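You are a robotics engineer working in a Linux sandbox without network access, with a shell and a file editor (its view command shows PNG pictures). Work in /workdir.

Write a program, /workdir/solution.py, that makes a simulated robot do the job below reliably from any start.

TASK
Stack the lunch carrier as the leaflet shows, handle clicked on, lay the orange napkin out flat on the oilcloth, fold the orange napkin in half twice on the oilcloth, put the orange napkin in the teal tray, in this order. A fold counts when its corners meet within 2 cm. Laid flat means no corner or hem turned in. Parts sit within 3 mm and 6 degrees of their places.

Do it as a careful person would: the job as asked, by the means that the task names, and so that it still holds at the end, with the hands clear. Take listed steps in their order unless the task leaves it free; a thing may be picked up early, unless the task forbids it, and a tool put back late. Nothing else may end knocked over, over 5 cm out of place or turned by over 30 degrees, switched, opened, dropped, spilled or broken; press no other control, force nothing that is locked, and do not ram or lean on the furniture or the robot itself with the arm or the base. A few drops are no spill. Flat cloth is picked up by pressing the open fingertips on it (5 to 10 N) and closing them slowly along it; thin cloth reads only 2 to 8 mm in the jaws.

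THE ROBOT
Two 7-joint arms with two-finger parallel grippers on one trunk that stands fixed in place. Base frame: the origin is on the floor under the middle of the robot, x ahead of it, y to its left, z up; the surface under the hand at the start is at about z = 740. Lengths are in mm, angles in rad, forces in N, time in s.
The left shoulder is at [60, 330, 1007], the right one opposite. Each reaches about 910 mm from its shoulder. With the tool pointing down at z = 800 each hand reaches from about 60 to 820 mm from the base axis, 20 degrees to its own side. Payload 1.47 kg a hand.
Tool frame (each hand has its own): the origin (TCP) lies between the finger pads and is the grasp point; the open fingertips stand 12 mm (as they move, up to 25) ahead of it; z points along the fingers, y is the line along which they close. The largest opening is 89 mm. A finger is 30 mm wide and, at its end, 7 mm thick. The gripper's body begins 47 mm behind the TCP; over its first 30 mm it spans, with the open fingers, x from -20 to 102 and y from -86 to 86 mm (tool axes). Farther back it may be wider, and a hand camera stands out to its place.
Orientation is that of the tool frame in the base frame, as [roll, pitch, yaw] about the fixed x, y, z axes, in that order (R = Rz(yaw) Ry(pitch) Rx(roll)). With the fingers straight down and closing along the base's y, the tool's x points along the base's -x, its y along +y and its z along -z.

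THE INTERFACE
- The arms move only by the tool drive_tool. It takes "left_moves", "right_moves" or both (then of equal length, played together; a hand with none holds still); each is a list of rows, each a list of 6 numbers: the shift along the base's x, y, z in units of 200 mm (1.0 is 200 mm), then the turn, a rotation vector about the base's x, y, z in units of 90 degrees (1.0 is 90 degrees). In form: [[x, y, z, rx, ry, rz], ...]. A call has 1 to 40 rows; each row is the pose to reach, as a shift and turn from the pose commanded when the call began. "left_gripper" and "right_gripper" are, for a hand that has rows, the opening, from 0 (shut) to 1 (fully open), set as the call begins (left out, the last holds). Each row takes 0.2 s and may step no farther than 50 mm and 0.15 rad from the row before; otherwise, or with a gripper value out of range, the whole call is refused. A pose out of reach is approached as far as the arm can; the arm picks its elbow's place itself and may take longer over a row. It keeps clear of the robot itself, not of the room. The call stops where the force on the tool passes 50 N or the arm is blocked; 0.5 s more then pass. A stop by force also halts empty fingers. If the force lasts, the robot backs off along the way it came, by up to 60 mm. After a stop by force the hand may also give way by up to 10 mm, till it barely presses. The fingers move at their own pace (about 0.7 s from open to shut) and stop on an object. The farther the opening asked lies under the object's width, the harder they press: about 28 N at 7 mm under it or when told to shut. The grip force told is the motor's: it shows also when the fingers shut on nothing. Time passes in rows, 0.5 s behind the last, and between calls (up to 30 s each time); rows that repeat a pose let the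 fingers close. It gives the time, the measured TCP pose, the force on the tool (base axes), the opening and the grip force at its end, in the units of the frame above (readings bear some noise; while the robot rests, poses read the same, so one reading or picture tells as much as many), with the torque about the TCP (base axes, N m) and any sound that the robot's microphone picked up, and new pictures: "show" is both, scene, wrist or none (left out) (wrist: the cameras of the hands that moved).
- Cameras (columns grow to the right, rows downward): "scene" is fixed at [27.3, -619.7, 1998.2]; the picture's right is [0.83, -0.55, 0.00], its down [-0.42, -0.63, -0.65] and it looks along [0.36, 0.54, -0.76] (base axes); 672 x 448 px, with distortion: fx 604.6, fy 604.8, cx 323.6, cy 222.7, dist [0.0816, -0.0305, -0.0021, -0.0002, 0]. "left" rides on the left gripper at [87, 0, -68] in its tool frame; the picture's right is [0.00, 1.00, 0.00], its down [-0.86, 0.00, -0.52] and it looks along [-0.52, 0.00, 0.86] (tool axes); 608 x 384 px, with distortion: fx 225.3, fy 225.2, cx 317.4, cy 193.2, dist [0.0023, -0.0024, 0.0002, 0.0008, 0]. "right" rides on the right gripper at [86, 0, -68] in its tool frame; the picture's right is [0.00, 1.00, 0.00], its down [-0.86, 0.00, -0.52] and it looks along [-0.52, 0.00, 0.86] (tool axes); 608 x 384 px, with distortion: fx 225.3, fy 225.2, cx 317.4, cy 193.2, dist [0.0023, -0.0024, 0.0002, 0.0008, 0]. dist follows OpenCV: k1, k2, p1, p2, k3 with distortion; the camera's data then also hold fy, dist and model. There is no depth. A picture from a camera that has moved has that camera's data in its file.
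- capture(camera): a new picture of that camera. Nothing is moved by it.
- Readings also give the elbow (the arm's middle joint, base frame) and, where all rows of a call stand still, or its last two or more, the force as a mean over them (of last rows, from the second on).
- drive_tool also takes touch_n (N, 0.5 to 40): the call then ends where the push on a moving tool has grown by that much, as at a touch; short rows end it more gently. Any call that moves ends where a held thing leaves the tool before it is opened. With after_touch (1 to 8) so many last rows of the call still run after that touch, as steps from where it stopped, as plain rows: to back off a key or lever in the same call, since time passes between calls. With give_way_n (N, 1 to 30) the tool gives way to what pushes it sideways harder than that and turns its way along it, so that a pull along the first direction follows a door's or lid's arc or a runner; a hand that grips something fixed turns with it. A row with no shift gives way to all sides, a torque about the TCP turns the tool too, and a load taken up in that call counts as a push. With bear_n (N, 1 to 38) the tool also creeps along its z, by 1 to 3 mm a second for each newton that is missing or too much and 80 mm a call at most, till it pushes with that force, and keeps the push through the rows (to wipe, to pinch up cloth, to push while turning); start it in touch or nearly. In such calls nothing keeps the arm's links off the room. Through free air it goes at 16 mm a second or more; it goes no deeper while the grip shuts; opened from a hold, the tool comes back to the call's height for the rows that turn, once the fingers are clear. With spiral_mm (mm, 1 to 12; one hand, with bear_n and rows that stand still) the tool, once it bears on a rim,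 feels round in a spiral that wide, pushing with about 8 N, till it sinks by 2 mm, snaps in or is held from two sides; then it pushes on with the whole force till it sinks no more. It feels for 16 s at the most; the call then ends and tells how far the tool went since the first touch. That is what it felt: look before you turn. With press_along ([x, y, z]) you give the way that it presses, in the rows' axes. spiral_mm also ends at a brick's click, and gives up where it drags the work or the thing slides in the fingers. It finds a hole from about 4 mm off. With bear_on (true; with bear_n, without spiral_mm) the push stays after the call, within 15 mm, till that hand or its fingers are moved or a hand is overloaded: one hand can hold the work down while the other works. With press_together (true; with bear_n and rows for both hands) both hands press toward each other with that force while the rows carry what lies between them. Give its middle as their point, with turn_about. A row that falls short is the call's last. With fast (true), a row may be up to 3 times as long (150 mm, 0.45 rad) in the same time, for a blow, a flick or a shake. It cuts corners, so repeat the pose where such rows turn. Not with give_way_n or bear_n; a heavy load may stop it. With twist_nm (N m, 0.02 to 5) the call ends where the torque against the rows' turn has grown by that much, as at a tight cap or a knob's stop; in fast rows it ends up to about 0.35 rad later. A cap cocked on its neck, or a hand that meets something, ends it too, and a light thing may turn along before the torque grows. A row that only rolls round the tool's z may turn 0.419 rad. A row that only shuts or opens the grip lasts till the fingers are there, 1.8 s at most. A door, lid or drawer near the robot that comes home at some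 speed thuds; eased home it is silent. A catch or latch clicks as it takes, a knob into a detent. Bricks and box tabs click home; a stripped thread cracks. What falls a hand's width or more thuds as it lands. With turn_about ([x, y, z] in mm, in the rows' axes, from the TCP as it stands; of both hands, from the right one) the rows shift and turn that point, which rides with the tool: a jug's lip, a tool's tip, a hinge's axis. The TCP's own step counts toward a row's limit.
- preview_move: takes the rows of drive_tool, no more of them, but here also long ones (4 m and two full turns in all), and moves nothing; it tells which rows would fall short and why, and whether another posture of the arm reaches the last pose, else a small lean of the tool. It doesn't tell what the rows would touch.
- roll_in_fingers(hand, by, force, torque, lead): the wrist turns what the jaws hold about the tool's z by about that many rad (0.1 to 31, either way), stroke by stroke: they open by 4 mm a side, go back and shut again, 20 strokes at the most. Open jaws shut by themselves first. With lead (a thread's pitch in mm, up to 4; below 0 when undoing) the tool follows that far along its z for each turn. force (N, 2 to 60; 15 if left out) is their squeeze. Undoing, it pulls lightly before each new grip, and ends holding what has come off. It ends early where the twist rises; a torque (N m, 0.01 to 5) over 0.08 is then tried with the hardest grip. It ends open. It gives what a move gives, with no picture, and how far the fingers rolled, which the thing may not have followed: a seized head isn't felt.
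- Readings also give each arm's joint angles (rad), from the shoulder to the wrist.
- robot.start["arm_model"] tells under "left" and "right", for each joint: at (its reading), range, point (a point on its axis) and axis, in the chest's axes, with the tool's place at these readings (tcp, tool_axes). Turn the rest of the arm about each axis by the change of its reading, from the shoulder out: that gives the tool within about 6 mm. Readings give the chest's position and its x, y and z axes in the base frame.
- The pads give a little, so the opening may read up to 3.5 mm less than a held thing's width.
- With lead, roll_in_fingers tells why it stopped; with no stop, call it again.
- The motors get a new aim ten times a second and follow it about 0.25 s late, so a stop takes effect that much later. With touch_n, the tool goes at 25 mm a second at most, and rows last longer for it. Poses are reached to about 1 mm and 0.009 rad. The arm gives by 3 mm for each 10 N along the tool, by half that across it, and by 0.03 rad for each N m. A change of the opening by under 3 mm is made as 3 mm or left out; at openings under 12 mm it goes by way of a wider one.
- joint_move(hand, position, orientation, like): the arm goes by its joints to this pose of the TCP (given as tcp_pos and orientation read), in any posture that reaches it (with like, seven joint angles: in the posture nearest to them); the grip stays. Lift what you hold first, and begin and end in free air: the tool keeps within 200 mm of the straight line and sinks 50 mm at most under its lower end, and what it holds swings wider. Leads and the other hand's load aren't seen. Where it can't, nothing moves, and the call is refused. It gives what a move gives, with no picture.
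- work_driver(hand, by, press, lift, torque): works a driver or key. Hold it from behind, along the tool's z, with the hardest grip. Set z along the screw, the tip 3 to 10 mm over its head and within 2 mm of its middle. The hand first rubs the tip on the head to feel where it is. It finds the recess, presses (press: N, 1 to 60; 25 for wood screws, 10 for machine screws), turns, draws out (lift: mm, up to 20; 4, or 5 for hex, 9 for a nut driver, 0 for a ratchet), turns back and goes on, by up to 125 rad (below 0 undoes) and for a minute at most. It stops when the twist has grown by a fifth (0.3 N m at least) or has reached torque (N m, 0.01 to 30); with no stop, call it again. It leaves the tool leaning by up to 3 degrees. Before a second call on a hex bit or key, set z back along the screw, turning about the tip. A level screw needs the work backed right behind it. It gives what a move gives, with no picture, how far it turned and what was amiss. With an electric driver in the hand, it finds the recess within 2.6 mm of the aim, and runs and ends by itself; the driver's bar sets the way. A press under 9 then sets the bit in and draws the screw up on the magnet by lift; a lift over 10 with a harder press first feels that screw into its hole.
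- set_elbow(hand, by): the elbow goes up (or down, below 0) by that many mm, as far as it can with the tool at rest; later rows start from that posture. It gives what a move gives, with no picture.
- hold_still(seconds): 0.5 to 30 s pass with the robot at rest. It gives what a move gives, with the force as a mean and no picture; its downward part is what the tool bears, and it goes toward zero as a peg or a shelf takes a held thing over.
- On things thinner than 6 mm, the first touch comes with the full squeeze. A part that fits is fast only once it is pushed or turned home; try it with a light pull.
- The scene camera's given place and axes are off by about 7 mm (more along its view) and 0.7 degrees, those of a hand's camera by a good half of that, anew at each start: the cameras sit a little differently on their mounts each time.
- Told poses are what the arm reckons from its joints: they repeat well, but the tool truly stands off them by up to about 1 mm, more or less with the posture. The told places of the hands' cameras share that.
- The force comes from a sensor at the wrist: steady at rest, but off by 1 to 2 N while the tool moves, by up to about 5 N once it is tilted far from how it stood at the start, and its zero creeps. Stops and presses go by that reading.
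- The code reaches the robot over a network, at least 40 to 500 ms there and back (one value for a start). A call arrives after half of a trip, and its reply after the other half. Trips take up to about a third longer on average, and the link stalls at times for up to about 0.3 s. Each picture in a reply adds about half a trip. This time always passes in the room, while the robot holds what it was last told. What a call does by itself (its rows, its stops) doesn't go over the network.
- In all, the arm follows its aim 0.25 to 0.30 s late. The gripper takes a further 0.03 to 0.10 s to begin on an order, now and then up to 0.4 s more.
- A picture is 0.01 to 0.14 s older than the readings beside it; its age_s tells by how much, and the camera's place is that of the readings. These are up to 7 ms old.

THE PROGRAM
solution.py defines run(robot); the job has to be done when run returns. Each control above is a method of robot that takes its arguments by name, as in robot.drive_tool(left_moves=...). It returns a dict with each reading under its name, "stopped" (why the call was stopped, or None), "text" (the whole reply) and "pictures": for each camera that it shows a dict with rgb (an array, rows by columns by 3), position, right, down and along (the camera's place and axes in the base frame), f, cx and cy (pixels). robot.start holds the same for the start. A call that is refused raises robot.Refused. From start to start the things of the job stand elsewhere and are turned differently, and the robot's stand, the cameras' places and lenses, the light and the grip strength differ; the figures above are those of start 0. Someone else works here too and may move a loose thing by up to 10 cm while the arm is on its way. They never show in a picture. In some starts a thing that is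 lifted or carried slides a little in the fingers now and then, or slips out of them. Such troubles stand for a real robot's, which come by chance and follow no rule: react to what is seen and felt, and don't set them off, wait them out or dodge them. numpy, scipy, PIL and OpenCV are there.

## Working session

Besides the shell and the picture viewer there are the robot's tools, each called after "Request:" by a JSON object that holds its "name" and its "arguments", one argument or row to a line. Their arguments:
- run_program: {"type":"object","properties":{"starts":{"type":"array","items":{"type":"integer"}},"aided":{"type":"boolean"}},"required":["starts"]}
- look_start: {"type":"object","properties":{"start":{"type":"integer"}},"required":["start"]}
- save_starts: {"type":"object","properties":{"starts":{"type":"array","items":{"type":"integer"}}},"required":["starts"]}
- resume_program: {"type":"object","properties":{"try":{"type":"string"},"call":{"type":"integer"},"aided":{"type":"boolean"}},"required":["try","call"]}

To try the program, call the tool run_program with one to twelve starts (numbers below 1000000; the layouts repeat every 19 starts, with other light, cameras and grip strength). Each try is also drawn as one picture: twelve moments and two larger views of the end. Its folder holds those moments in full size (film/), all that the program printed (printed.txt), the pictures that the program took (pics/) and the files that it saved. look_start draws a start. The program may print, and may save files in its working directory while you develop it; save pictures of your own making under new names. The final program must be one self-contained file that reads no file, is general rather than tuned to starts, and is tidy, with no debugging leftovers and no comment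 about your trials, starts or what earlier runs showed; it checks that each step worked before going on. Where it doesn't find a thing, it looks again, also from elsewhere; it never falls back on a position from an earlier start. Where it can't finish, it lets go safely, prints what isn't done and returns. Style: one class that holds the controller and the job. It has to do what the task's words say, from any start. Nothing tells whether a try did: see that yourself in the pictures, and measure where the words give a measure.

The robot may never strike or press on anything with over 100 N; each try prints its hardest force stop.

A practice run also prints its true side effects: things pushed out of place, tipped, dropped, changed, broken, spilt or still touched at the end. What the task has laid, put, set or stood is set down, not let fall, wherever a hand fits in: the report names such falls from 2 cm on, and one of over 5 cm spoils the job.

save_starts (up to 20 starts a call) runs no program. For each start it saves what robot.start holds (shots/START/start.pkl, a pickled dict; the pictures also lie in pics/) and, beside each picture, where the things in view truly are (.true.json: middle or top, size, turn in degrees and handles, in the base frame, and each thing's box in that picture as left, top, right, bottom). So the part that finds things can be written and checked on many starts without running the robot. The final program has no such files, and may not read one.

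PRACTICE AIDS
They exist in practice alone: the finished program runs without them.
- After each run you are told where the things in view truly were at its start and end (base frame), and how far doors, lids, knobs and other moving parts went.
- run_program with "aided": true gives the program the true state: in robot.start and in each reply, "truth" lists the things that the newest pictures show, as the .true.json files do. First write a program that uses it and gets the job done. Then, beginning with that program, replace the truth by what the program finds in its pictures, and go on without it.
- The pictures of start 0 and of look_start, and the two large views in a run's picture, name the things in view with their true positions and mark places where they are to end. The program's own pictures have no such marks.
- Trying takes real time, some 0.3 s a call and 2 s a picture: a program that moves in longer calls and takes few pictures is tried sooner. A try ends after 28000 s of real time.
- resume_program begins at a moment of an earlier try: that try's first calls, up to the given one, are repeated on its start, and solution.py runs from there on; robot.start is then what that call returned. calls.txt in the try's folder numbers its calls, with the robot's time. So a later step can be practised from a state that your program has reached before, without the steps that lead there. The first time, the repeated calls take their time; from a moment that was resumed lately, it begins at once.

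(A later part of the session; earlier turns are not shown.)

```bash
cd /workdir && cat src/60_cloth.py
```

```text
    # ---------------------------------------------------------------- seeing the napkin

    def on_oilcloth(self, points, margin=0.0):
        return (abs(apply(inverse(self.oilcloth), points)[..., :2]) < OILCLOTH_HALF - margin).all(-1)

    def cloth_in(self, view, z=TABLE + 2):
        """The napkin in a picture, as a mask over a level, with its outline; None if it isn't there."""
        spots, colours, seen = self.top_view(view, z)
        red, blue, _ = self.tints(colours)
        seen &= spots[..., 0] > self.edge - 4
        # This mix of tints is the same on the napkin's orange and on its pale stripes, and lower on the table.
        plaid = 0.39 * np.exp(red) + 0.61 * np.exp(blue)
        wood = seen & (red > 0.08) & (red < 0.36) & (blue > -0.62) & (blue < -0.28)
        if not wood.any():
            return None
        plaid -= np.median(plaid[wood])
        orange = ndimage.binary_opening(seen & (plaid > 0.03) & (plaid < 0.2) & (red > np.median(red[wood]) + 0.21))
        if orange.sum() < 200:
            return None
        apart = 2 * ndimage.distance_transform_edt(~orange)
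        bare = seen & (apart > 20) & self.on_oilcloth(spots, 2)
        nearest = tuple(ndimage.distance_transform_edt(~bare, return_distances=False, return_indices=True))
        ground = np.minimum(ndimage.median_filter(plaid, 9)[nearest], 0) * self.on_oilcloth(spots, 2)
        mask = seen & (apart < 24) & (plaid < 0.25) & (orange | (plaid > (ground + np.median(plaid[orange])) / 2))
        mask = ndimage.binary_opening(ndimage.binary_fill_holes(ndimage.binary_closing(mask)), np.ones((5, 5)))
        for blob in self.blobs(mask, 1000):
            if 0.12 < orange[blob].mean() < 0.8:
                blob = ndimage.binary_fill_holes(ndimage.binary_dilation(blob, mask=plaid > ground / 2 + 0.04))
                border = max(cv2.findContours(blob.astype(np.uint8), cv2.RETR_EXTERNAL, cv2.CHAIN_APPROX_NONE)[0], key=len)
                hidden = ndimage.binary_dilation(blob, iterations=3) & ~seen & (spots[..., 0] > self.edge)
                return SimpleNamespace(spots=spots, mask=blob, red=red, whole=not hidden.any(),
                                       share=4 * blob.sum() / NAPKIN ** 2, outline=spots[border[:, 0, 1], border[:, 0, 0]])
        return None

    def cover(self, cloth, points):
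        """How much of each of these points the napkin covers, from 0 to 1."""
        return self.pick(cloth.mask.astype(np.float32), (points - cloth.spots[0, 0])[..., 1::-1] / 2)

    @staticmethod
    def bends(cloth, reach=36):
        """For each point of the outline: the angle that the cloth fills there, and the way into it."""
        offsets = grid(*[np.arange(-reach, reach + 1, 2)] * 2, 0)
        disc = (norm(offsets) <= reach) & (norm(offsets) > reach / 3)
        cells = tuple(np.round((cloth.outline - cloth.spots[0, 0]) / 2).astype(int).T[:2])
        sums = [cv2.filter2D(cloth.mask.astype(np.float32), -1, disc * weight, borderType=cv2.BORDER_CONSTANT)[cells]
                for weight in (360 / disc.sum(), *np.moveaxis(offsets, -1, 0))]
        return sums[0], unit(np.column_stack(sums[1:]))

    @staticmethod
    def squares(cloth):
        """The plaid's orange squares that show about whole, as (middle, heading of a side, area)."""
        def blur(values, sigma):
            return ndimage.gaussian_filter(values * cloth.mask, sigma)

        rise = cloth.red - blur(cloth.red, 9) / np.maximum(blur(1.0, 9), 1e-3)
        along_x, along_y = np.gradient(cloth.red)
        grain = blur((along_x + 1j * along_y) ** 4 / (along_x ** 2 + along_y ** 2 + 1e-4), 4)
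        labels, count = ndimage.label(ndimage.binary_opening(cloth.mask & (rise > 0), np.ones((3, 3))))
        found = []
        for label in range(1, count + 1):
            own = labels == label
            points, angle = cloth.spots[own], np.degrees(np.angle(grain[own].sum())) / 4
            sides = np.sqrt(12) * (points @ turn(UP, angle)).std(0)[:2]
            if 14 < sides.min() and sides.max() < 34 and 4 * len(points) > 330:
                found.append((points.mean(0), angle, 4.0 * len(points)))
        return found

    def facets(self, cloth):
        """Stretches of unbroken plaid, the largest first: each maps (column, row) to a square."""
        left, facets = sorted(self.squares(cloth), key=lambda square: abs(square[2] - SQUARE ** 2)), []
        while left:
            facet, queue = {(0, 0): left.pop(0)}, [(0, 0)]
            for i, k in queue:
                middle, angle, _ = facet[i, k]
                for quarter, key in enumerate(((i + 1, k), (i, k + 1), (i - 1, k), (i, k - 1))):
                    for n, (other, own, area) in enumerate(left):
                        change = wrap(own - angle, 90)
                        along, across = ((other - middle) @ turn(UP, angle + change / 2 + 90 * quarter))[:2]
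                        if key not in facet and abs(change) < 20 and 24 < along < 47 and abs(across) < 9:
                            facet[key] = other, angle + change, area
                            queue.append(key)
                            del left[n]
                            break
            facets.append(facet)
        return sorted(facets, key=len, reverse=True)

    def margin(self, cloth, square, quarter):
        """How far a straight edge of the napkin runs from a square's middle on one side; nan if none is near."""
        out, side = turn(UP, square[1] + 90 * quarter).T[:2]
        depths = self.cover(cloth, square[0] + grid(np.arange(0.5, 40), (-8, 0, 8), 0) @ [out, side, UP]).sum(0)
        return depths.mean() if np.ptp(depths) < 6 and 10 < depths.mean() < 30 else np.nan

    def follow(self, cloth, point, along, inward):
        """The point up to which the napkin's edge runs on straight from a point of it."""
        line = point + np.arange(0, 240, 3)[:, None] * along
        straight = (self.cover(cloth, line + 8 * inward) > 0.5) & (self.cover(cloth, line - 10 * inward) < 0.5)
        return line[max(int(np.cumprod(straight).sum()), 1) - 1] + 1.5 * along

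    def hems(self, cloth):
        """The edges of the napkin that run along its plaid; a fold may look like one.

        Each has points with the cloth to their left, their distances from the first one, the share of it that has
        a hem's margin, and for each end how much it looks like one of the napkin's own corners, from 0 to 1.
        """
        hems = []
        for facet, quarter in product(self.facets(cloth), range(4)):
            rows = {}
            for key, square in facet.items():
                if self.margin(cloth, square, quarter) > 0:
                    rows.setdefault(key[quarter % 2], []).append(square)
            hems += [self.hem_along(cloth, row, quarter) for row in rows.values() if len(row) > 1]
        for hem, end in product(hems, (0, -1)):
            if not any(abs(hem.along @ other.along) < 0.4 and norm(hem.points[end] - other.points[-1 - end]) < 36
                       for other in hems):
                hem.corners[end] = 0.0
        return hems

    def hem_along(self, cloth, row, quarter):
        """The edge that runs past a row of squares, on one side of them."""
        along = np.cross(UP, unit(sum(toward(square[1] + 90 * quarter) for square in row)))
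        row = sorted(row, key=lambda square: square[0] @ along)
        margins = vec(*(self.margin(cloth, square, quarter) for square in row))
        points = np.array([square[0] + margin * toward(square[1] + 90 * quarter) for square, margin in zip(row, margins)])
        true = max(abs(margins - HEM_MARGINS[:, None]) < 3.5, key=sum)
        ends, corners = [], []
        for end, near, sense in ((0, points[:3][::-1], 1), (-1, points[-3:], -1)):
            way = unit(near[-1] - near[0])
            ends.append(self.follow(cloth, near[-1], way, sense * np.cross(way, UP)))
            sound = true[end] and (abs(self.margin(cloth, row[end], quarter - sense) - HEM_MARGINS) < 3.5).any()
            corners.append(1.0 if sound else 0.3)
        points = np.vstack([ends[0], points, ends[1]])
        marks = np.r_[0, np.cumsum(norm(np.diff(points, axis=0)))]
        return SimpleNamespace(points=points, marks=marks, along=along, corners=corners,
                               true=min(true.sum() * PLAID_PITCH / marks[-1], 1))

    def sheet(self, cloth):
        """The napkin as a whole sheet, if all of its plaid shows; else None.

        It has the squares' middles, the margins of its last and first row and column, and its flaw: by how much
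        its worst hem, corner or pair of squares falls short.
        """
        facet = next(iter(self.facets(cloth)), {})
        if len(facet) != SQUARES ** 2 or (np.ptp(list(facet), axis=0) != SQUARES - 1).any():
            return None
        keys = np.array(sorted(facet)).reshape(SQUARES, SQUARES, 2)
        middles = np.array([[facet[tuple(key)][0] for key in row] for row in keys])
        seen = np.nan_to_num([[self.margin(cloth, facet[tuple(key)], quarter) for key in side]
                              for quarter, side in enumerate((keys[-1], keys[:, -1], keys[0], keys[:, 0]))])
        margins = HEM_MARGINS[(np.median(seen, 1) > np.roll(np.median(seen, 1), 2)).astype(int)]
        flaws = [(margins[:, None] - seen).max()]
        flaws += [PLAID_PITCH - norm(np.diff(middles, axis=axis)).min() - 2 for axis in (0, 1)]
        for quarter in range(4):
            block = np.rot90(middles, -quarter)[-2:, -2:]
            outs = unit(block[1, 1] - block[(0, 1), (1, 0)])
            corner = block[1, 1] + margins[[quarter, (quarter + 1) % 4]] @ outs
            flaws.append(38 - self.cover(cloth, corner - np.outer(np.arange(-9.5, 40), unit(outs.sum(0)))).sum())
        return SimpleNamespace(middles=middles, margins=margins, flaw=max(flaws))

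    def is_flat(self, cloth):
        sheet = self.sheet(cloth)
        return bool(sheet) and sheet.flaw < 6.5

    @staticmethod
    def corners(cloth):
        """The corners of the four-sided figure that fits the napkin's outline, in their order round it."""
        points = cloth.outline[:, :2]
        corners = cv2.boxPoints(cv2.minAreaRect(points.astype(np.float32)))
        for _ in range(3):
            lines = []
            for a, b in zip(corners, np.roll(corners, -1, 0)):
                along, across = ((points - a) @ turn(UP, heading(b - a))[:2, :2]).T
                own = np.vstack([a, b, points[(abs(along / norm(b - a) - 0.5) < 0.42) & (abs(across) < 30)]])
                vx, vy, x, y = cv2.fitLine(own.astype(np.float32), cv2.DIST_HUBER, 0, 0.01, 0.01).ravel()
                lines.append((-vy, vx, vy * x - vx * y))
            crossings = np.cross(np.roll(lines, 1, 0), lines)
            corners = crossings[:, :2] / crossings[:, 2:]
        return np.column_stack([corners, np.full(4, TABLE)])

    def side(self, cloth, outward):
        """The middle of the folded napkin's side that faces about outward, as a pose with its x into the cloth."""
        squares = self.squares(cloth)
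        if len(squares) < 8:
            raise RuntimeError("the folded napkin's plaid doesn't show")
        for _ in range(2):
            outer = sorted(squares, key=lambda square: -square[0] @ outward)[:8]
            outward = turn(UP, np.median([wrap(square[1] - heading(outward), 90) for square in outer])) @ outward
        frame = at_height(np.mean([square[0] for square in outer], 0), TABLE), turn(UP, heading(-outward))
        along, across, _ = apply(inverse(frame), cloth.outline).T
        flanks = [np.median(across[(abs(along) < 30) & (sense * across > 0)]) for sense in (1, -1)]
        return chain(frame, (vec(np.median(along[(abs(across) < 35) & (along < 0)]), np.mean(flanks), 0), np.eye(3)))

    def is_folded(self, cloth, folds):
        """Whether the napkin has the size, the straight sides and the unbroken plaid that one or two even folds give it."""
        if abs(cloth.share * 2 ** folds - 1) > 0.15:
            return False
        corners = self.corners(cloth)
        excess = np.sort(norm(corners - np.roll(corners, 1, 0))) - NAPKIN / vec(2, 2, folds, folds)
        dent = max(cv2.pointPolygonTest(corners[:, :2].astype(np.float32), (x, y), True) for x, y, _ in cloth.outline)
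        squares = max(map(len, self.facets(cloth)), default=0)
        return (-9 < excess.min() and excess[:2 * folds].max() < 11 and excess.max() < 17 and dent < 10
                and squares >= SQUARES ** 2 / 2 ** folds - 1)
```

```bash
cd /workdir && cat src/70_handling.py
```

```text
    # ---------------------------------------------------------------- planning how to lay cloth

    def obstacles(self):
        """The posts of the carrier, and of the tray's rim."""
        sides = [box_corners(np.linspace(-1, 1, 16), (-1, 1), [0]) @ turn(UP, angle) for angle in (0, 90)]
        rim = apply(self.tray, (TRAY_HALF - 3) * np.vstack(sides))
        return np.vstack([self.posts(), [(x, y, 4, TABLE + TRAY_HEIGHT) for x, y, _ in rim]])

    def links(self, hand, pose, rise=0.0):
        """Points along the middle of an arm, from the gripper's body to near the elbow.

        Rise is how far the forearm goes from the lowest (0) to the highest (1) that it can be.
        """
        wrist = self.wrist(hand, pose)
        back = SHOULDER[hand] - wrist
        bend = np.arccos(min((FOREARM ** 2 + back @ back - (ARM_LENGTH - FOREARM) ** 2) / (2 * FOREARM * norm(back)), 1))
        forearm = turn(np.cross(back, UP), rise * np.degrees(bend)) @ unit(back)
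        bulge = WRIST_BULGE * np.sign(SHOULDER[hand][1]) * unit(np.cross(back, pose[1][:, 2]))
        return np.vstack([pose[0] - np.outer((150, 200, TOOL_LENGTH), pose[1][:, 2]),
                          wrist + np.outer(range(0, 300, 40), forearm), wrist + bulge + np.outer((0, 45, 90, 130), forearm)])

    def misses_posts(self, hand, pose, gap, posts, margin):
        near = posts[(norm(posts[:, :2] - pose[0][:2]) < 260) & (posts[:, 3] > pose[0][2] - 60)]
        return (self.room(self.links(hand, pose), posts) > 46 + margin
                and (not len(near) or self.clearance(pose, gap, near) > margin))

    def is_clear(self, hand, pose, gap, posts):
        """Whether an arm can take a pose, and then stays off the posts, and its camera off the table."""
        return (self.spare_reach(hand, pose) > 8 and self.spare_twist(hand, pose) > 14 and self.wrist(hand, pose)[0] > 190
                and apply(pose, (103, 0, -47))[2] > TABLE + 22 and self.misses_posts(hand, pose, gap, posts, 9))

    def is_safe(self, plan, posts):
        """Whether the arms can follow a whole plan, and stay off the posts all the way."""
        approach = self.raised(plan.pinch, HOVERS)
        retreat = self.raised(plan.landing[-1], HOVERS[::-1])
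        carry, opening = plan.lift + plan.lay + plan.landing, plan.grips[LEFT].opening
        legs = [(approach, opening), (carry, 0), (plan.lift[-1:] + plan.shortcut[:1], 0),
                (retreat, 4 + (opening if plan.back else SLACK_GAP))]
        return (all(self.misses_posts(hand, pose, gap, posts, 5) for steps, gap in legs for a, b in zip(steps, steps[1:])
                    for hand in a for pose in poses_between(a[hand], b[hand]))
                and self.can_follow(self.by_hand(approach + carry)))

    @staticmethod
    def by_hand(steps):
        return {hand: [step[hand] for step in steps] for hand in steps[0]}

    def are_apart(self, left, right, gap):
        """Whether the two arms stay off each other at these poses."""
        if norm(self.links(LEFT, left, 1)[:, None] - self.links(RIGHT, right)).min() < 130:
            return False
        boxes, points = self.hand_model(gap)
        own = np.vstack([apply(chain(inverse(a), b), points) for a, b in ((left, right), (right, left))])[:, None]
        return norm(own - np.clip(own, boxes.min(-1), boxes.max(-1))).min() > 20

    @staticmethod
    def tilt(pose):
        """The way that a tool's top leans, as long as the sine of the lean."""
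        return at_height(-pose[1][:, 2], 0)

    def stance(self, hand, aim, posts, wish=0, other=None):
        """The pose for an aim whose tilt is nearest to a wished one; None if there is none.

        An aim has a point for the fingertips, the camera's yaw, the place along the fingertips' edge that holds the
        cloth (None: their lowest), and a slide if the fingers are to open or close on the table there.
        """
        rubbing = aim.slide is not None
        sides = aim.yaw + np.arange(0, 360, 180 if rubbing else 30)
        tilts = [0 * X] + [np.sin(np.radians(lean)) * toward(side) for lean in range(5, 46, 5) for side in sides]
        gap, upright = (aim.opening + 6) * rubbing, aim.roll @ facing(aim.yaw)
        for tilt in sorted(tilts, key=lambda tilt: norm(tilt - wish)):
            rotation = turn(np.cross(UP, tilt), np.degrees(np.arcsin(norm(tilt)))) @ upright
            edge = self.low_edge(rotation) if aim.edge is None else aim.edge
            pose = (aim.point - at_height(edge * rotation[:, 0], -FINGER_HALF_WIDTH * abs(rotation[2, 0]))
                    - self.tip_length(0) * rotation[:, 2], rotation)
            if (self.is_clear(hand, pose, gap, posts) and (not other or self.are_apart(pose, other, gap))
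                    and (not rubbing or self.is_clear(hand, shifted(pose, aim.slide), gap, posts))):
                return pose
        return None

    @staticmethod
    def low_edge(rotation):
        """Where along its x the fingertips of a tool touch the table first."""
        return -FINGER_HALF_WIDTH * np.clip(4 * rotation[2, 0], -1, 1)

    def stances(self, aims, posts, wishes):
        """A stance for each hand that has an aim, tilted as nearly as may be as wished; None if there are none."""
        def misfit(poses):
            return max(norm(self.tilt(pose) - wishes[hand]) for hand, pose in poses.items())

        alone = {hand: self.stance(hand, aim, posts, wishes[hand]) for hand, aim in aims.items()}
        if len(aims) == 1 or not all(alone.values()):
            return alone if all(alone.values()) else None
        options, away = [], unit(aims[RIGHT].point - aims[LEFT].point) - Y
        for share in (0, 0.1, 0.25, 0.5):
            right = self.stance(RIGHT, aims[RIGHT], posts, self.tilt(alone[RIGHT]) + share * unit(away))
            left = self.stance(LEFT, aims[LEFT], posts, wishes[LEFT], right)
            options += [{LEFT: left, RIGHT: right}] if left else []
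            if left and misfit({LEFT: left}) < misfit({RIGHT: right}) + 0.1:
                break
        return min(options, key=misfit, default=None)

    def over_edge(self, end, drop):
        """A way to lay the napkin: let it down before the table and draw it over the edge, which keeps it taut."""
        top, brink = TABLE + drop + HEADROOM, vec(self.edge - 60, end[1], TABLE + 30)
        path = [at_height(brink + 120 * X, top), *np.linspace(at_height(brink, top), brink, 3),
                *np.linspace(brink, end + (-20, 0, 30), 8)[1:]]
        return SimpleNamespace(paths=[path], end=end, brush=30 * X, middle=end - drop / 2 * X, pace=dict(step=30))

    @staticmethod
    def in_a_sweep(end, along, drop):
        """A way to lay the napkin: sweep it down on the table, with the hands going along a direction."""
        top = drop + HEADROOM
        paths = [[end - (20 + (1 - gone) * (drop * (1 + spare / 3) - 20)) * along
                  + (top - (gone + spare * (down - gone)) * (top - 30)) * UP for gone, down in LAY_PATH]
                 for spare in (1, 0.6, 0.2)]
        return SimpleNamespace(paths=paths, end=end, brush=30 * along, middle=end - min(drop / 2, 140) * along,
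                               pace=dict(step=145, fast=True))

    def plan_lay(self, grips, way, span=0.0, swing=0.0, ironing=True):
        """Poses to pinch the napkin, hang it up and lay it down in a certain way; None if there are none.

        The fingertips go so far apart (span). A single hand turns by swing; two hands turn till they stand side by side.
        Ironing is to open the fingers on the cloth at the end, which strokes the pinches out.
        """
        posts, first = self.obstacles(), np.mean([grip.held for grip in grips.values()], 0)
        if RIGHT in grips:
            swing = wrap(90 - heading(grips[LEFT].held - first))
        offsets = {LEFT: span / 2 * Y, RIGHT: -span / 2 * Y}
        back = {hand: ironing * turn(UP, swing) @ (grip.point - grip.held) for hand, grip in grips.items()}

        def aims(middle, share=1, slides=None):
            return {hand: SimpleNamespace(
                point=middle + turn(UP, (share - 1) * swing) @ offsets[hand], yaw=yaws[hand] + share * swing,
                edge=self.low_edge(pinch[hand][1]), roll=np.eye(3), slide=slides and slides[hand],
                opening=grips[hand].opening if ironing or RIGHT not in grips else SLACK_GAP) for hand in grips}

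        def between(start, stop, route):
            """Stances for steps of (middle, share of the swing), which tilt over from one stance to another."""
            found = []
            for step, share in zip(route, np.linspace(0, 1, len(route))):
                found.append(self.stances(aims(*step), posts, {
                    hand: (1 - share) * self.tilt(start[hand]) + share * self.tilt(stop[hand]) for hand in grips}))
                if not found[-1]:
                    return None
            return found

        for yaws, pinch in self.pinch_options(grips, posts):
            rest = None
            for path in way.paths:
                rise = [(first + (path[0] - first) * (share, share, min(0.5 + 2 * share, 1)), share)
                        for share in np.linspace(0, 1, 3 + int(abs(swing) / 30))]
                fall = [(point, 1) for point in path]
                twists = [[(aim.yaw - heading(aim.point - SHOULDER[hand])) % 360 for hand, aim in aims(*step).items()]
                          for step in rise + fall]
                if abs(np.diff(twists, axis=0)).max() > 180:
                    continue
                rest = rest or self.stances(aims(way.end + 5 * UP, slides=back), posts,
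                                            {hand: self.tilt(pinch[hand]) / 2 for hand in grips})
                if not rest:
                    break
                hang = self.stances(aims(path[0]), posts, {hand: self.tilt(rest[hand]) / 2 for hand in grips})
                lay = hang and between(hang, rest, fall)
                lift = lay and between(pinch, hang, rise)
                if lift:
                    plan = SimpleNamespace(
                        grips=grips, way=way, pinch=pinch, lift=lift, lay=lay[1:], back=ironing and back, stretch=0,
                        shortcut=[step for step, point in zip(lay, path) if point[0] > self.edge + 50][1:],
                        landing=[{hand: shifted(pose, 4 * UP - way.brush) for hand, pose in rest.items()}, rest])
                    if self.is_safe(plan, posts):
                        return plan
        return None

    def is_free(self, poses, gap):
        """Whether the left hand can go on through some poses, and stays off the carrier and the tray."""
        posts = self.obstacles()
        return (all(self.misses_posts(LEFT, pose, gap, posts, 2) for a, b in zip(poses, poses[1:]) for pose in poses_between(a, b))
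                and self.can_follow({LEFT: poses}))

    @staticmethod
    def leaning(ahead, lean, slant):
        """Tool that points down and ahead with one finger under the other, and to the left in the plane of its pads."""
        return turn(UP, ahead) @ turn(Y, -lean) @ turn(X, slant) @ facing(90)

    def at_finger(self, tip, rotation, gap):
        """The tool pose that puts the tip of the lower finger at a point."""
        return tip - rotation @ (0, -np.sign(rotation[2, 1]) * gap / 2, self.tip_length(gap)), rotation

    def plan_clamp(self, y, ahead):
        """How the left hand brings its lower finger up under a side of the napkin that juts out over the table's edge.

        The plan has the poses, the place of the fingertip, and how deep the jaws then hold the cloth.
        """
        for lean, slant in product((55, 48), (0, 8, 15, 20, 25)):
            rotation = self.leaning(ahead, lean, slant)
            back = FINGER_HALF_WIDTH * rotation[0, 0] + 3
            tip = vec(self.edge - back, y - back * np.tan(np.radians(ahead)), TABLE + 3 - FINGER_HALF_WIDTH * rotation[2, 0])
            poses = [self.at_finger(tip + (far, 0, rise), rotation, CLAMP_GAP)
                     for far, rise in ((-10, 100), (-27, 22), (-27, -22), (0, -27), (0, 0))]
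            if self.is_free(poses, CLAMP_GAP):
                return SimpleNamespace(poses=poses, tip=tip, ahead=ahead, lean=lean, slant=slant, depth=OVERHANG - back)
        raise RuntimeError("the left hand can't get under the napkin")

    def plan_turnover(self, clamp, far_end):
        """Poses that lead the clamped end of the napkin over in an arc, and down on its far end."""
        stop, swing = apply(far_end, (clamp.depth, 0, 14)), heading(-far_end[1][:, 0]) - clamp.ahead
        for tilt in (45, 38, 30, 22):
            arc = [self.at_finger(clamp.tip + share * (stop - clamp.tip) + 85 * np.sin(np.pi * share) * UP,
                                  self.leaning(clamp.ahead + share * swing, clamp.lean - share * (clamp.lean + tilt), clamp.slant), 0)
                   for share in np.linspace(0, 1, 13)[1:]]
            if self.is_free(arc, 0) and self.is_free(self.letting_go(stop, arc[-1][1]), PINCH_GAP):
                return stop, arc
        raise RuntimeError("the left hand can't turn the napkin over")

    def letting_go(self, tip, rotation):
        """Poses that draw the open hand's lower finger out from under the cloth that it held."""
        back = unit(at_height(-np.sign(rotation[2, 1]) * rotation[:, 1], 0))
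        return [self.at_finger(tip + far * back + rise * UP, rotation, PINCH_GAP) for far, rise in ((0, 0), (26, 4), (36, 60))]

    def plan_tray_lay(self, clamp):
        """Poses that draw the hanging napkin's lower end over the tray's far rim and lay it down, and the fingertip's place."""
        sides = sorted(ring(1, 4) @ self.tray[1].T, key=lambda side: -side @ X)
        for along, lean, far in product(sides[:3], (40, 30, 20), (165, 135)):
            stop = self.tray[0] + (clamp.depth + 3 - NAPKIN / 4) * along + (TRAY_FLOOR + 14) * UP
            poses = [self.at_finger(stop + ahead * along + rise * UP, self.leaning(heading(along), lean, clamp.slant), 0)
                     for ahead, rise in ((far, 185), (far, 133), (0, 0))]
            if self.is_free(poses, 0) and self.is_free(self.letting_go(stop, poses[-1][1]), PINCH_GAP):
                return stop, poses
        raise RuntimeError("the left hand can't get at the tray")

    def pinch_options(self, grips, posts):
        """The ways to turn the cameras for some pinches, as (yaws, stances); those that lean least come first."""
        options = []
        for sides in product((90, -90), repeat=len(grips)):
            yaws = {hand: grips[hand].angle + side for hand, side in zip(grips, sides)}
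            pinch = self.stances({hand: SimpleNamespace(point=grip.point, yaw=yaws[hand], edge=None, slide=grip.held - grip.point,
                                                        opening=grip.opening, roll=turn(toward(grip.angle - 90), grip.lean))
                                  for hand, grip in grips.items()}, posts, dict.fromkeys(grips, 0))
            options += [(yaws, pinch)] if pinch else []
        return sorted(options, key=lambda option: sum(norm(self.tilt(pose)) for pose in option[1].values()))

    # ---------------------------------------------------------------- handling cloth

    def follow_steps(self, steps, **options):
        """Lead the hands through a list of stances, also past a slip; returns whether they got to the last."""
        for _ in range(3):
            stopped = self.move_both(self.by_hand(steps), **options)
            if "left the tool" not in (stopped or ""):
                break
            steps = steps[np.argmin([self.error(LEFT, step[LEFT]) for step in steps]):]
        return not stopped and all(self.error(hand, pose) < 25 for hand, pose in steps[-1].items())

    def raised(self, poses, rises):
        return [{hand: self.within_reach(hand, shifted(pose, rise * UP)) for hand, pose in poses.items()} for rise in rises]

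    def touch_down(self, poses, opening):
        """Bring the open fingertips down on the cloth, side by side."""
        if not self.follow_steps(self.raised(poses, HOVERS), gaps=dict.fromkeys(poses, opening), step=40, rest=1):
            raise RuntimeError("the hands can't get down to the napkin")
        for hand, pose in poses.items():
            self.move(hand, shifted(pose, -8 * UP), touch_n=3, step=10)

    def rub(self, slides, start, stop, force):
        """Press the fingertips on the table and take them slowly from one opening to another, while the hands slide."""
        def press(gap, share=0.0, rise=0.0, rows=2):
            moves = {hand + "_moves": [[*((share * slide + rise * UP) / 200), 0, 0, 0]] * rows for hand, slide in slides.items()}
            return self.drive(**moves, **{hand + "_gripper": gap / FULL_GAP for hand in slides},
                              bear_n=force, press_along=[0, 0, -1])

        for rows in (2, 5, 5, 5):
            if press(start, rows=rows):
                raise RuntimeError("the fingertips can't press on the napkin")
            if min(self.force(hand)[2] for hand in slides) > 0.6 * force:
                break
        steps = max(round(max(abs(stop - start), *map(norm, slides.values())) / 13), 1)
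        gaps = np.linspace(start, stop, steps + 1)
        for gap, rise in zip(gaps[1:], np.diff(self.tip_length(np.maximum(gaps, PINCH_GAP)))):
            press(gap, 1 / steps, rise)

    def release(self, hands, opening):
        """Open the fingers on the cloth and lift them off."""
        poses = {hand: self.pose(hand) for hand in hands}
        self.follow_steps([poses], gaps=dict.fromkeys(hands, opening + 4), rest=1)
        self.follow_steps(self.raised(poses, np.linspace(0, max(SAFE_HEIGHT - poses[LEFT][0][2], 0), 6)[1:]))

    def draw_taut(self, plan):
        """Move the left hand aside till the hanging napkin pulls, and keep it so far out for the rest of a plan."""
        start = self.pose(LEFT)
        self.shift(LEFT, plan.stretch * Y, touch_n=3, step=15)
        gain = (self.pose(LEFT)[0] - start[0]) * Y - 10 * Y
        self.move(LEFT, shifted(start, gain))
        for step in plan.lay + plan.landing:
            step[LEFT] = shifted(step[LEFT], gain)

    def carry(self, plan):
        """Hang the pinched napkin up and bring it down again; with a hold lost, it doesn't leave the table."""
        def holding():
            return all(self.gap(hand) > 0.9 for hand in plan.grips)

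        hung = self.follow_steps(plan.lift, step=35, rest=6)
        if hung and holding() and plan.stretch:
            self.draw_taut(plan)
        laid = hung and holding() and self.follow_steps(plan.lay, rest=1, **plan.way.pace)
        if not laid:
            self.follow_steps(plan.shortcut, step=25)
        if not (self.follow_steps(plan.landing, step=12, rest=1) and laid and holding()):
            raise RuntimeError("the napkin couldn't be laid down as planned")

    def lay(self, plans):
        """Pinch the napkin, hang it up, lay it down and let go, by the first of some plans that can be done."""
        plan = next(filter(None, plans), None)
        if not plan:
            raise RuntimeError("the hands can't get at the napkin")
        slides = {hand: grip.held - grip.point - grip.opening / 2 * np.sin(np.radians(grip.lean)) * UP
                  for hand, grip in plan.grips.items()}
        opening, misses = plan.grips[LEFT].opening, self.misses
        self.misses = misses + [grip.point for grip in plan.grips.values()]
        try:
            self.touch_down(plan.pinch, opening)
            self.rub(slides, opening, 0, 6)
            missed = [grip.point for hand, grip in plan.grips.items() if not grip.least < self.gap(hand) < 30]
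            self.misses = missed and misses + missed
            if missed:
                self.rub({hand: -slide for hand, slide in slides.items()}, 0, opening + 2, 3)
                raise RuntimeError("the fingers didn't get a good hold of the napkin")
            self.napkin, self.last_held = plan.way.middle, plan.way.end
            self.carry(plan)
            if plan.back:
                self.rub(plan.back, 0, opening + 2, 3)
            elif RIGHT in plan.grips:
                opening = SLACK_GAP
        finally:
            self.release(plan.grips, opening)
```

```bash
cd /workdir && cat src/80_napkin.py src/90_run.py
```

```text
    # ---------------------------------------------------------------- finding the napkin and the tray

    def look_down(self, target, height=1075):
        """A picture from the left hand, straight above a place."""
        self.clear_for(LEFT)
        view = self.look_at(LEFT, at_height(target, TABLE) - (height - 670) / 3 * X, height, facing(180, 17), gap=0)
        self.unwind(LEFT, self.pose(LEFT))
        return view

    def find_edge(self):
        """Find how far ahead the table begins: at the first sharp change of colour before the oilcloth."""
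        border = self.oilcloth[0] - OILCLOTH_HALF[0] * X
        xs = border[0] - np.arange(10, 160)
        colours, seen = self.colours(self.look_down(border + 20 * Y), grid(xs, border[1] + np.arange(-150, 190, 4), TABLE))
        tints = np.stack(self.tints(colours), -1) * (1, 1, 0.5)
        steps = np.median(norm(ndimage.gaussian_filter1d(tints, 2, axis=0, order=1)) * ndimage.binary_erosion(
            seen, np.ones((13, 1)), border_value=1), 1)
        peaks = (steps == ndimage.maximum_filter(steps, 7)) & (steps > max(0.25 * steps.max(), 0.016))
        if not peaks.any():
            raise RuntimeError("the table's edge wasn't found")
        self.edge = xs[peaks][0]

    def teal_patches(self, view):
        spots, colours, seen = self.top_view(view, TABLE + TRAY_HEIGHT)
        red, blue, _ = self.tints(colours)
        return [spots[blob] for blob in self.blobs(seen & (red < -0.45) & (abs(blue) < 0.25), 1500)]

    def spot_tray(self, view):
        """Take the tray's place from a picture; returns whether all of its rim shows."""
        for patch in self.teal_patches(view):
            middle, size, angle = cv2.minAreaRect(patch[:, :2].astype(np.float32))
            if abs(np.subtract(size, 2 * TRAY_HALF)).max() < 14:
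                self.tray = vec(*middle, TABLE), turn(UP, wrap(angle, 90))
                return True
        return False

    def find_tray(self):
        places = [self.oilcloth[0] + (x, y, 0) for x, y in ((150, 300), (0, 400), (150, 100), (-50, 200))]
        if not any(self.spot_tray(self.look_down(place)) for place in ([self.tray[0]] if self.tray else []) + places):
            raise RuntimeError("the tray wasn't found")

    def in_tray(self, points, margin=0.0):
        return (abs(apply(inverse(self.tray), points)[..., :2]) < TRAY_HALF - margin).all(-1)

    def see_napkin(self):
        """Look at the whole napkin from above, and find the tray anew if it shows elsewhere."""
        places = [self.oilcloth[0] + (x, y, 0) for x, y in ((-80, 300), (-20, 20), (-100, 450), (150, 300), (-100, -200))]
        for target in ([] if self.napkin is None else [self.napkin]) + places:
            for height in (1100, 1110, 1150):
                view = self.look_down(target, height)
                cloth = self.cloth_in(view)
                if not cloth:
                    break
                target = self.napkin = (cloth.outline.min(0) + cloth.outline.max(0)) / 2
                if cloth.whole or height == 1150:
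                    if any(self.in_tray(patch, -8).mean() < 0.95 for patch in self.teal_patches(view)[:1]):
                        self.attempt(self.find_tray)
                    return cloth
        raise RuntimeError("the napkin wasn't found")

    # ---------------------------------------------------------------- spreading the napkin

    @staticmethod
    def grip(point, closing, opening=PINCH_GAP, sliding=True, lean=0.0, least=1.3):
        """A pinch at a point.

        A hand that slides along its closing direction keeps the finger on that side in place.
        With a lean, the other finger is the lower one. The shut jaws have to read a least gap.
        """
        point = at_height(point, TABLE)
        return SimpleNamespace(point=point, angle=heading(closing), opening=opening, lean=lean, least=least,
                               held=point + sliding * opening / 2 * unit(closing))

    def is_sound(self, cloth, grip):
        """Whether both fingers would come down on cloth, and not where a pinch has just failed."""
        return (grip.point[0] > self.edge + 28 and all(norm(grip.point - miss) > 12 for miss in self.misses)
                and self.cover(cloth, grip.point + np.outer((-23, 0, 23), toward(grip.angle))).min() > 0.5)

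    def hem_grip(self, hem, mark, slant):
        """A pinch so far along a hem that closes across it (slant 0), or along it (90) or against it (-90)."""
        before, point, after = np.transpose([np.interp(mark + vec(-30, 0, 30), hem.marks, row) for row in hem.points.T])
        along = unit(after - before)
        inward = np.cross(UP, along)
        grip = self.grip(point + (13 if slant else 29) * inward, turn(UP, -slant) @ inward)
        grip.mark, grip.depth = mark + (grip.held - grip.point) @ along, (grip.held - point) @ inward
        return grip

    def tip_grips(self, cloth):
        """Pinches at the points where the napkin's outline stands out, the sharpest first."""
        angles, inward = self.bends(cloth)
        tips = np.nonzero((angles == ndimage.minimum_filter(angles, 15, mode="wrap")) & (angles < 175))[0]
        options = [[self.grip(cloth.outline[k] + depth * inward[k], inward[k]) for depth in (38, 54)]
                   for k in tips[np.argsort(angles[tips])]]
        return [grip for grips in options for grip in [grip for grip in grips if self.is_sound(cloth, grip)][:1]]

    def hem_holds(self, cloth):
        """Pairs of pinches on a hem, the most promising first.

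        Sense is 1 if the napkin keeps its side up when it is laid away from the robot, and -1 if toward it.
        Outboard is how much of the hem is taken to lie beyond the right hand.
        """
        holds = []
        for hem in self.hems(cloth):
            length, sense = hem.marks[-1], 1 if abs(wrap(heading(hem.along) - 52)) < 83 else -1
            merit = 60 * hem.true + 30 * sense + min(40 + 15 * self.touches, 160) * (self.chance.random() - 0.5)
            if self.last_held is not None and norm(hem.points.mean(0) - self.last_held) < 70:
                merit -= 60
            for a, b, slant_a, slant_b in product(*2 * [(30, 45, 70, 105, 140)], *2 * [(0, 90)]):
                if length - a - b < 95 + (slant_a + slant_b) / 3:
                    continue
                grips = self.hem_grip(hem, a, slant_a), self.hem_grip(hem, length - b, -slant_b)
                corners = hem.corners * (vec(a, b) < 50)
                gain = ((length - a - b) * (0.5 + hem.true / 2) + 50 * corners.sum() - (slant_a + slant_b) / 2
                        + 70 * (corners.min() == 1 and length > NAPKIN - 15))
                if merit + gain > 80 and all(self.is_sound(cloth, grip) for grip in grips):
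                    holds.append(SimpleNamespace(merit=merit + gain, grips=dict(zip((RIGHT, LEFT), grips[::sense])),
                                                 sense=sense, outboard=np.where(corners, (a, b), 45)[::sense][0]))
                    holds[-1].kind = f"hem{sense:+d} {length:.0f}/{hem.true:.1f} c{sum(corners):.1f} {a},{b} {slant_a},{slant_b}"  # DEV
        return sorted(holds, key=lambda hold: -hold.merit)

    def beside_carrier(self, x, room, limits):
        """A place so far ahead of the oilcloth's middle and so far left of the carrier, within limits either way."""
        posts, middle = self.posts(), self.oilcloth[0]
        return middle + (x, np.clip((posts[:, 1] + posts[:, 2]).max() + room - middle[1], *limits), 0)

    def plan_hem_lay(self, hold):
        """Plan a lay by a hem that leaves the napkin as near to the oilcloth's middle as the arms allow."""
        right, left = hold.grips[RIGHT], hold.grips[LEFT]
        span, depth = abs(left.mark - right.mark) - 2, (left.depth + right.depth) / 2
        offset = hold.sense * (NAPKIN / 2 - depth), hold.outboard + (span - NAPKIN) / 2, 0
        for x in (-20, -45, -62, -78, -110) if hold.sense > 0 else (-20, -45):
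            end, drop = self.beside_carrier(x, 205, (-15, 28)) + offset, NAPKIN - depth + 20
            way = self.over_edge(end, drop) if hold.sense > 0 else self.in_a_sweep(end, -X, drop)
            plan = self.plan_lay(hold.grips, way, span)
            if plan:
                self.kind = self.kind[:5] + f'{x}' + self.kind[5:]  # DEV
                return plan
        return None

    def plan_tip_lay(self, grips):
        """Plan a lay by any two pinches, which are drawn apart while the napkin hangs."""
        span, posts = norm(grips[0].held - grips[1].held), self.obstacles()
        end = at_height((self.edge + 215, self.beside_carrier(0, 85, (-150, -90))[1] + span / 2), TABLE)
        for right, left in sorted((grips, grips[::-1]), key=lambda pair: norm(pair[0].point - SHOULDER[RIGHT])):
            plan = (abs(wrap(heading(left.point - right.point) - 70)) < 100
                    and self.plan_lay({RIGHT: right, LEFT: left}, self.over_edge(end, 280), span))
            if plan:
                plan.stretch = max(330 - span, 0)
                stretched = [shifted(plan.landing[-1][LEFT], (30, share * plan.stretch, 0)) for share in (0.5, 1)]
                if all(self.is_clear(LEFT, pose, PINCH_GAP, posts) for pose in stretched):
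                    return plan
        return None

    def spreading_plans(self, cloth):
        """Ways to open the napkin further, the most promising first; None stands for one that can't be done."""
        posts, tips = self.obstacles(), self.tip_grips(cloth)

        @lru_cache(None)
        def right_can_at(x, y, angle):
            return bool(self.pinch_options({RIGHT: self.grip((x, y), toward(angle))}, posts))

        def right_can(grip):
            return right_can_at(*grip.point[:2], grip.angle)

        def spacing(grips):
            return norm(grips[0].held - grips[1].held)

        if self.stalls < 3:
            for hold in islice((hold for hold in self.hem_holds(cloth) if right_can(hold.grips[RIGHT])), 20):
                self.kind = hold.kind  # DEV
                yield self.plan_hem_lay(hold)
            for grips in sorted(combinations(tips, 2), key=lambda grips: 60 * self.chance.random() - spacing(grips)):
                if 130 < spacing(grips) < 320 and any(map(right_can, grips)):
                    self.kind = f"pair {spacing(grips):.0f}"  # DEV
                    yield self.plan_tip_lay(grips)
        self.stalls, self.widest = 0, 0
        depths = ndimage.distance_transform_edt(cloth.mask)
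        deepest = cloth.spots[np.unravel_index(depths.argmax(), depths.shape)]
        central = [self.grip(deepest, toward(angle + 90 * self.chance.random())) for angle in (0, 90)]
        end = at_height((self.edge + 130, self.beside_carrier(0, 85, (-130, -90))[1]), TABLE)
        for grip in tips[:max(3 - len(self.misses), 0)] + central + tips:
            self.kind = "single"  # DEV
            yield self.plan_lay({LEFT: grip}, self.in_a_sweep(end, toward(-100 + 15 * self.chance.random()), 390))

    def slide(self, points, closing, by, swing=0.0, pivot=None):
        """Press the open fingertips on the napkin, at the first of some points that will do, and draw it along.

        The cloth swings about a pivot, or about the fingers, while that point is shifted.
        """
        self.kind = "slide"  # DEV
        posts = self.obstacles()
        for grip in (self.grip(point, closing, SLIDE_GAP, sliding=False) for point in points):
            centre = grip.point if pivot is None else pivot
            for yaw, lean in product((grip.angle + 90, grip.angle - 90), (0, 15, -15, 30, -30)):
                rotation = facing(yaw, lean)
                own = (grip.point - centre - self.tip_length(SLIDE_GAP) * rotation[:, 2]
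                       + FINGER_HALF_WIDTH * abs(rotation[2, 0]) * UP, rotation)
                way = [chain((centre + share * by, turn(UP, share * swing)), own) for share in np.linspace(0, 1, 14)]
                if not all(self.is_clear(LEFT, pose, SLIDE_GAP + 6, posts) for pose in way):
                    continue
                try:
                    self.touch_down({LEFT: way[0]}, SLIDE_GAP)
                    self.rub({LEFT: 0 * X}, SLIDE_GAP, SLIDE_GAP, 4)
                    level = self.pose(LEFT)[0][2]
                    self.go(LEFT, *[(at_height(position, level), rotation) for position, rotation in way[1:]],
                            step=14, rest=1, bear_n=4, press_along=[0, 0, -1])
                finally:
                    self.release([LEFT], SLIDE_GAP)
                self.napkin = centre + by + turn(UP, swing) @ (self.napkin - centre)
                return
        raise RuntimeError("the left hand can't get at the napkin")

    def spread(self, cloth):
        """Slide a napkin that only lies in the wrong place; else hang it up and lay it down once."""
        by = self.beside_carrier(-12, 205, (0, 12)) - at_height(self.napkin, TABLE)
        astray = self.is_flat(cloth) or cloth.share > 0.78 and cloth.outline[:, 0].min() < self.edge
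        self.slides = self.slides + 1 if astray and self.slides < 2 and norm(by) > 8 else 0
        if self.slides:
            self.slide([self.napkin + ahead * unit(by) for ahead in (90, 45)], np.cross(UP, by), by)
        else:
            self.stalls = 0 if cloth.share > min(self.widest + 0.04, 0.75) else self.stalls + 1
            self.touches = self.touches + 1 if cloth.share > 0.75 else 0
            self.widest = max(self.widest, cloth.share)
            self.lay(self.spreading_plans(cloth))

    # ---------------------------------------------------------------- folding the napkin

    def fold_plans(self, right, left, insets, ends):
        """Plans to hang the napkin up by the line between two points of its edges, and to lay it down double."""
        along = unit(left - right)
        for inset, x in product(insets, ends):
            grips = {hand: self.grip(point, np.cross(UP, along), sliding=False)
                     for hand, point in ((RIGHT, right + inset * along), (LEFT, left - inset * along))}
            way = self.over_edge(self.beside_carrier(x, 215, (0, 25)), NAPKIN / 2)
            yield self.plan_lay(grips, way, norm(left - right) - 2 * inset - 1, ironing=False)

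    def fold_first(self, cloth):
        """Fold the flat napkin along the middle line that runs from side to side."""
        sheet, lines = self.sheet(cloth), []
        for axis in (0, 1):
            share = 0.5 + (sheet.margins[axis] - sheet.margins[axis + 2]) / 2 / PLAID_PITCH
            line = (1 - share) * sheet.middles.take(3, axis) + share * sheet.middles.take(4, axis)
            lines.append([line[0] + sheet.margins[3 - axis] * unit(line[0] - line[2]),
                          line[-1] + sheet.margins[1 - axis] * unit(line[-1] - line[-3])])
        right, left = sorted(max(lines, key=lambda ends: abs(ends[0] - ends[1])[1]), key=lambda end: end[1])
        self.lay(self.fold_plans(right, left, (22, 40, 60), (30, 0)))

    def line_up_strip(self, cloth, y):
        """Swing the halved napkin's ends round in turn, till it points at a place of the table's edge.

        Each end is drawn round the other, which keeps the cloth from buckling. Returns the near end.
        """
        goal = vec(self.edge, y, TABLE) + (40 + PRESS_DEPTH) * toward(STRIP_HEADING)
        for _ in range(6):
            lengthwise = np.linalg.svd(cloth.outline - cloth.outline.mean(0), full_matrices=False)[2][0]
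            ends = [self.side(cloth, sense * np.sign(lengthwise @ (X + Y)) * lengthwise) for sense in (-1, 1)]
            near, far = (apply(end, PRESS_DEPTH * X) for end in ends)
            if norm(near - goal) > 35:
                swing = wrap(heading(far - goal) - heading(far - near))
                self.slide([near], ends[0][1][:, 1], (norm(far - goal) - norm(far - near)) * unit(goal - far), swing, far)
            elif abs(heading(far - near) - STRIP_HEADING) > 6:
                self.slide([far], ends[1][1][:, 1], 4 * X, STRIP_HEADING - heading(far - near), near)
            else:
                return ends[0]
            cloth = self.see_napkin()
        raise RuntimeError("the halved napkin can't be turned toward the table's edge")

    def jut_out(self, side, y, ahead):
        """Draw a side of the folded napkin out over the table's edge, so that the napkin lies toward a heading."""
        point, goal = apply(side, PRESS_DEPTH * X), vec(self.edge, y, TABLE) + (PRESS_DEPTH - OVERHANG) * toward(ahead)
        self.slide([point], side[1][:, 1], goal - point, ahead - heading(side[1][:, 0]))
        cloth = self.see_napkin()
        middle = self.side(cloth, -X)[0]
        self.travel(LEFT, (vec(self.edge + 110, y, SAFE_HEIGHT), facing(105)), gap=CLAMP_GAP)
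        return cloth, self.plan_clamp(middle[1] + (self.edge - middle[0]) * np.tan(np.radians(ahead)), ahead)

    def clamp(self, plan, least):
        """Take the jutting side of the napkin by its faces; with all layers in them, the jaws read a least gap.

        The lower finger stays where it is as the jaws shut.
        """
        self.go(LEFT, plan.poses[0])
        for _ in range(2):
            if not self.move(LEFT, *plan.poses[1:], step=12, rest=1) and self.error(LEFT, plan.poses[-1]) < 5:
                for gap in (44, 26, 12, 0):
                    self.move(LEFT, self.at_finger(plan.tip, plan.poses[-1][1], gap), gap=gap, rest=1)
                if least < self.gap(LEFT) < 14:
                    return
            self.move(LEFT, plan.poses[-1], gap=CLAMP_GAP, rest=2)
        self.go(LEFT, *plan.poses[1::-1], step=20)
        raise RuntimeError("the fingers didn't get hold of all the napkin's layers")

    def unclamp(self, tip, rotation):
        """Open the jaws over the lower finger, and draw that out from under the cloth."""
        for gap in (14, 27, PINCH_GAP):
            self.go(LEFT, self.at_finger(tip, rotation, gap), gap=gap, rest=1)
        self.go(LEFT, *self.letting_go(tip, rotation)[1:], step=10)

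    def fold_second(self, cloth):
        """Take both layers of the halved napkin by one end, and lay that over on the other end."""
        y = max(self.beside_carrier(0, 88, (-125, 0))[1], CLAMP_Y)
        cloth, clamp = self.jut_out(self.line_up_strip(cloth, y), y, STRIP_HEADING)
        far_end = self.side(cloth, X)
        stop, arc = self.plan_turnover(clamp, far_end)
        self.clamp(clamp, 1.7)
        self.napkin = apply(far_end, NAPKIN / 4 * X)
        try:
            self.go(LEFT, *arc, step=18, rest=1)
            self.unclamp(stop, arc[-1][1])
        finally:
            self.release([LEFT], PINCH_GAP)

    def lay_in_tray(self, clamp):
        """Carry the hanging napkin to the tray, look where that stands now, and lay the napkin in it."""
        start = self.pose(LEFT)
        beside = vec(start[0][0] + 40, self.tray[0][1] - 150, SAFE_HEIGHT), start[1]
        try:
            self.go(LEFT, beside, (at_height(self.tray[0] - 130 * X, SAFE_HEIGHT), start[1]), step=35, rest=2)
            if not self.spot_tray(self.look(LEFT)):
                self.find_tray()
            stop, poses = self.plan_tray_lay(clamp)
        except RuntimeError:
            self.napkin = at_height(beside[0], TABLE)
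            self.move(LEFT, beside, *[(self.napkin + (x, 0, z), start[1]) for x, z in ((90, 160), (-30, 45))], step=25)
            self.release([LEFT], PINCH_GAP)
            raise
        self.napkin = self.tray[0]
        try:
            self.go(LEFT, *poses[:2], step=30, rest=3)
            self.go(LEFT, poses[2], step=15, rest=1)
            self.unclamp(stop, poses[2][1])
        finally:
            self.release([LEFT], PINCH_GAP)

    def put_in_tray(self, cloth):
        """Take the folded napkin by the side where all its layers end, so that they can't shift, and carry it off."""
        side = self.side(cloth, X)
        middle, swing = apply(side, NAPKIN / 4 * X), -heading(side[1][:, 0]) % 360
        self.slide([middle], side[1][:, 0], vec(self.edge + 115, CLAMP_Y + 20, TABLE) - middle, swing)
        _, clamp = self.jut_out(self.side(self.see_napkin(), -X), CLAMP_Y, 0)
        self.clamp(clamp, 2.95)
        self.go(LEFT, shifted(self.pose(LEFT), (40, 0, 90)),
                (at_height(clamp.tip + 80 * X, TABLE + 225), self.leaning(0, 20, clamp.slant)), step=30)
        self.lay_in_tray(clamp)

    def progress(self, cloth):
        """How many of the napkin's steps would leave it as it looks."""
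        if self.on_oilcloth(cloth.outline, -3).all():
            return 1 if self.is_flat(cloth) else 2 if self.is_folded(cloth, 1) else 3 if self.is_folded(cloth, 2) else 0
        return 4 if self.in_tray(cloth.outline, 2).all() and self.is_folded(cloth, 2) else 0

    def do_napkin(self):
        """Take the napkin through its steps, each checked by a look; after one that went wrong, spread it anew."""
        steps = [(self.spread, "laid flat"), (self.fold_first, "folded"), (self.fold_second, "folded twice"),
                 (self.put_in_tray, "in the tray")]
        self.achieve("the table's edge wasn't found", self.find_edge, lambda: self.edge, 2)
        self.achieve("the tray wasn't found", self.find_tray, lambda: self.tray, 2)
        done = repeats = 0
        for _ in range(MOST_LAYS):
            cloth = self.attempt(self.see_napkin) or self.see_napkin()
            seen = self.progress(cloth)
            repeats = repeats + 1 if seen == done else 0
            done = seen if seen in (1, done, done + 1) and repeats < 3 else 0
            if done == len(steps):
                return
            self.attempt(lambda: steps[done][0](cloth))
        raise RuntimeError(f"the napkin isn't {steps[done][1]}")

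    # ---------------------------------------------------------------- the job

    def attempt(self, step):
        """Run a step and return its result; after trouble, say so and return None."""
        try:
            return step()
        except (RuntimeError, self.robot.Refused) as trouble:
            print("Trouble:", trouble)
            return None

    def achieve(self, lack, step, done, tries=5):
        """Repeat a step till a check shows that it worked; lack says what isn't done otherwise."""
        for _ in range(tries):
            self.attempt(step)
            self.free_hands()
            if self.attempt(done):
                return
        raise RuntimeError(lack)

    def free_hands(self):
        for hand in 2 * list(OTHER):
            if self.held[hand]:
                self.attempt(lambda: self.put_back(hand))

    def run(self):
        todo = ["stacking the carrier", "laying out, folding and putting away the napkin"]
        try:
            self.achieve("the oilcloth wasn't found", self.calibrate, lambda: self.oilcloth, 3)
            for part in (self.stack_carrier, self.do_napkin):
                part()
                todo.pop(0)
            print("Done: the carrier is stacked, and the napkin lies folded in the tray.")
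        except (RuntimeError, self.robot.Refused) as lack:
            print(f"Not done: {' and '.join(todo)}, as {lack}.")
        self.free_hands()
        for hand in OTHER:
            self.attempt(lambda: self.park(hand))


def run(robot):
    LunchJob(robot).run()
```

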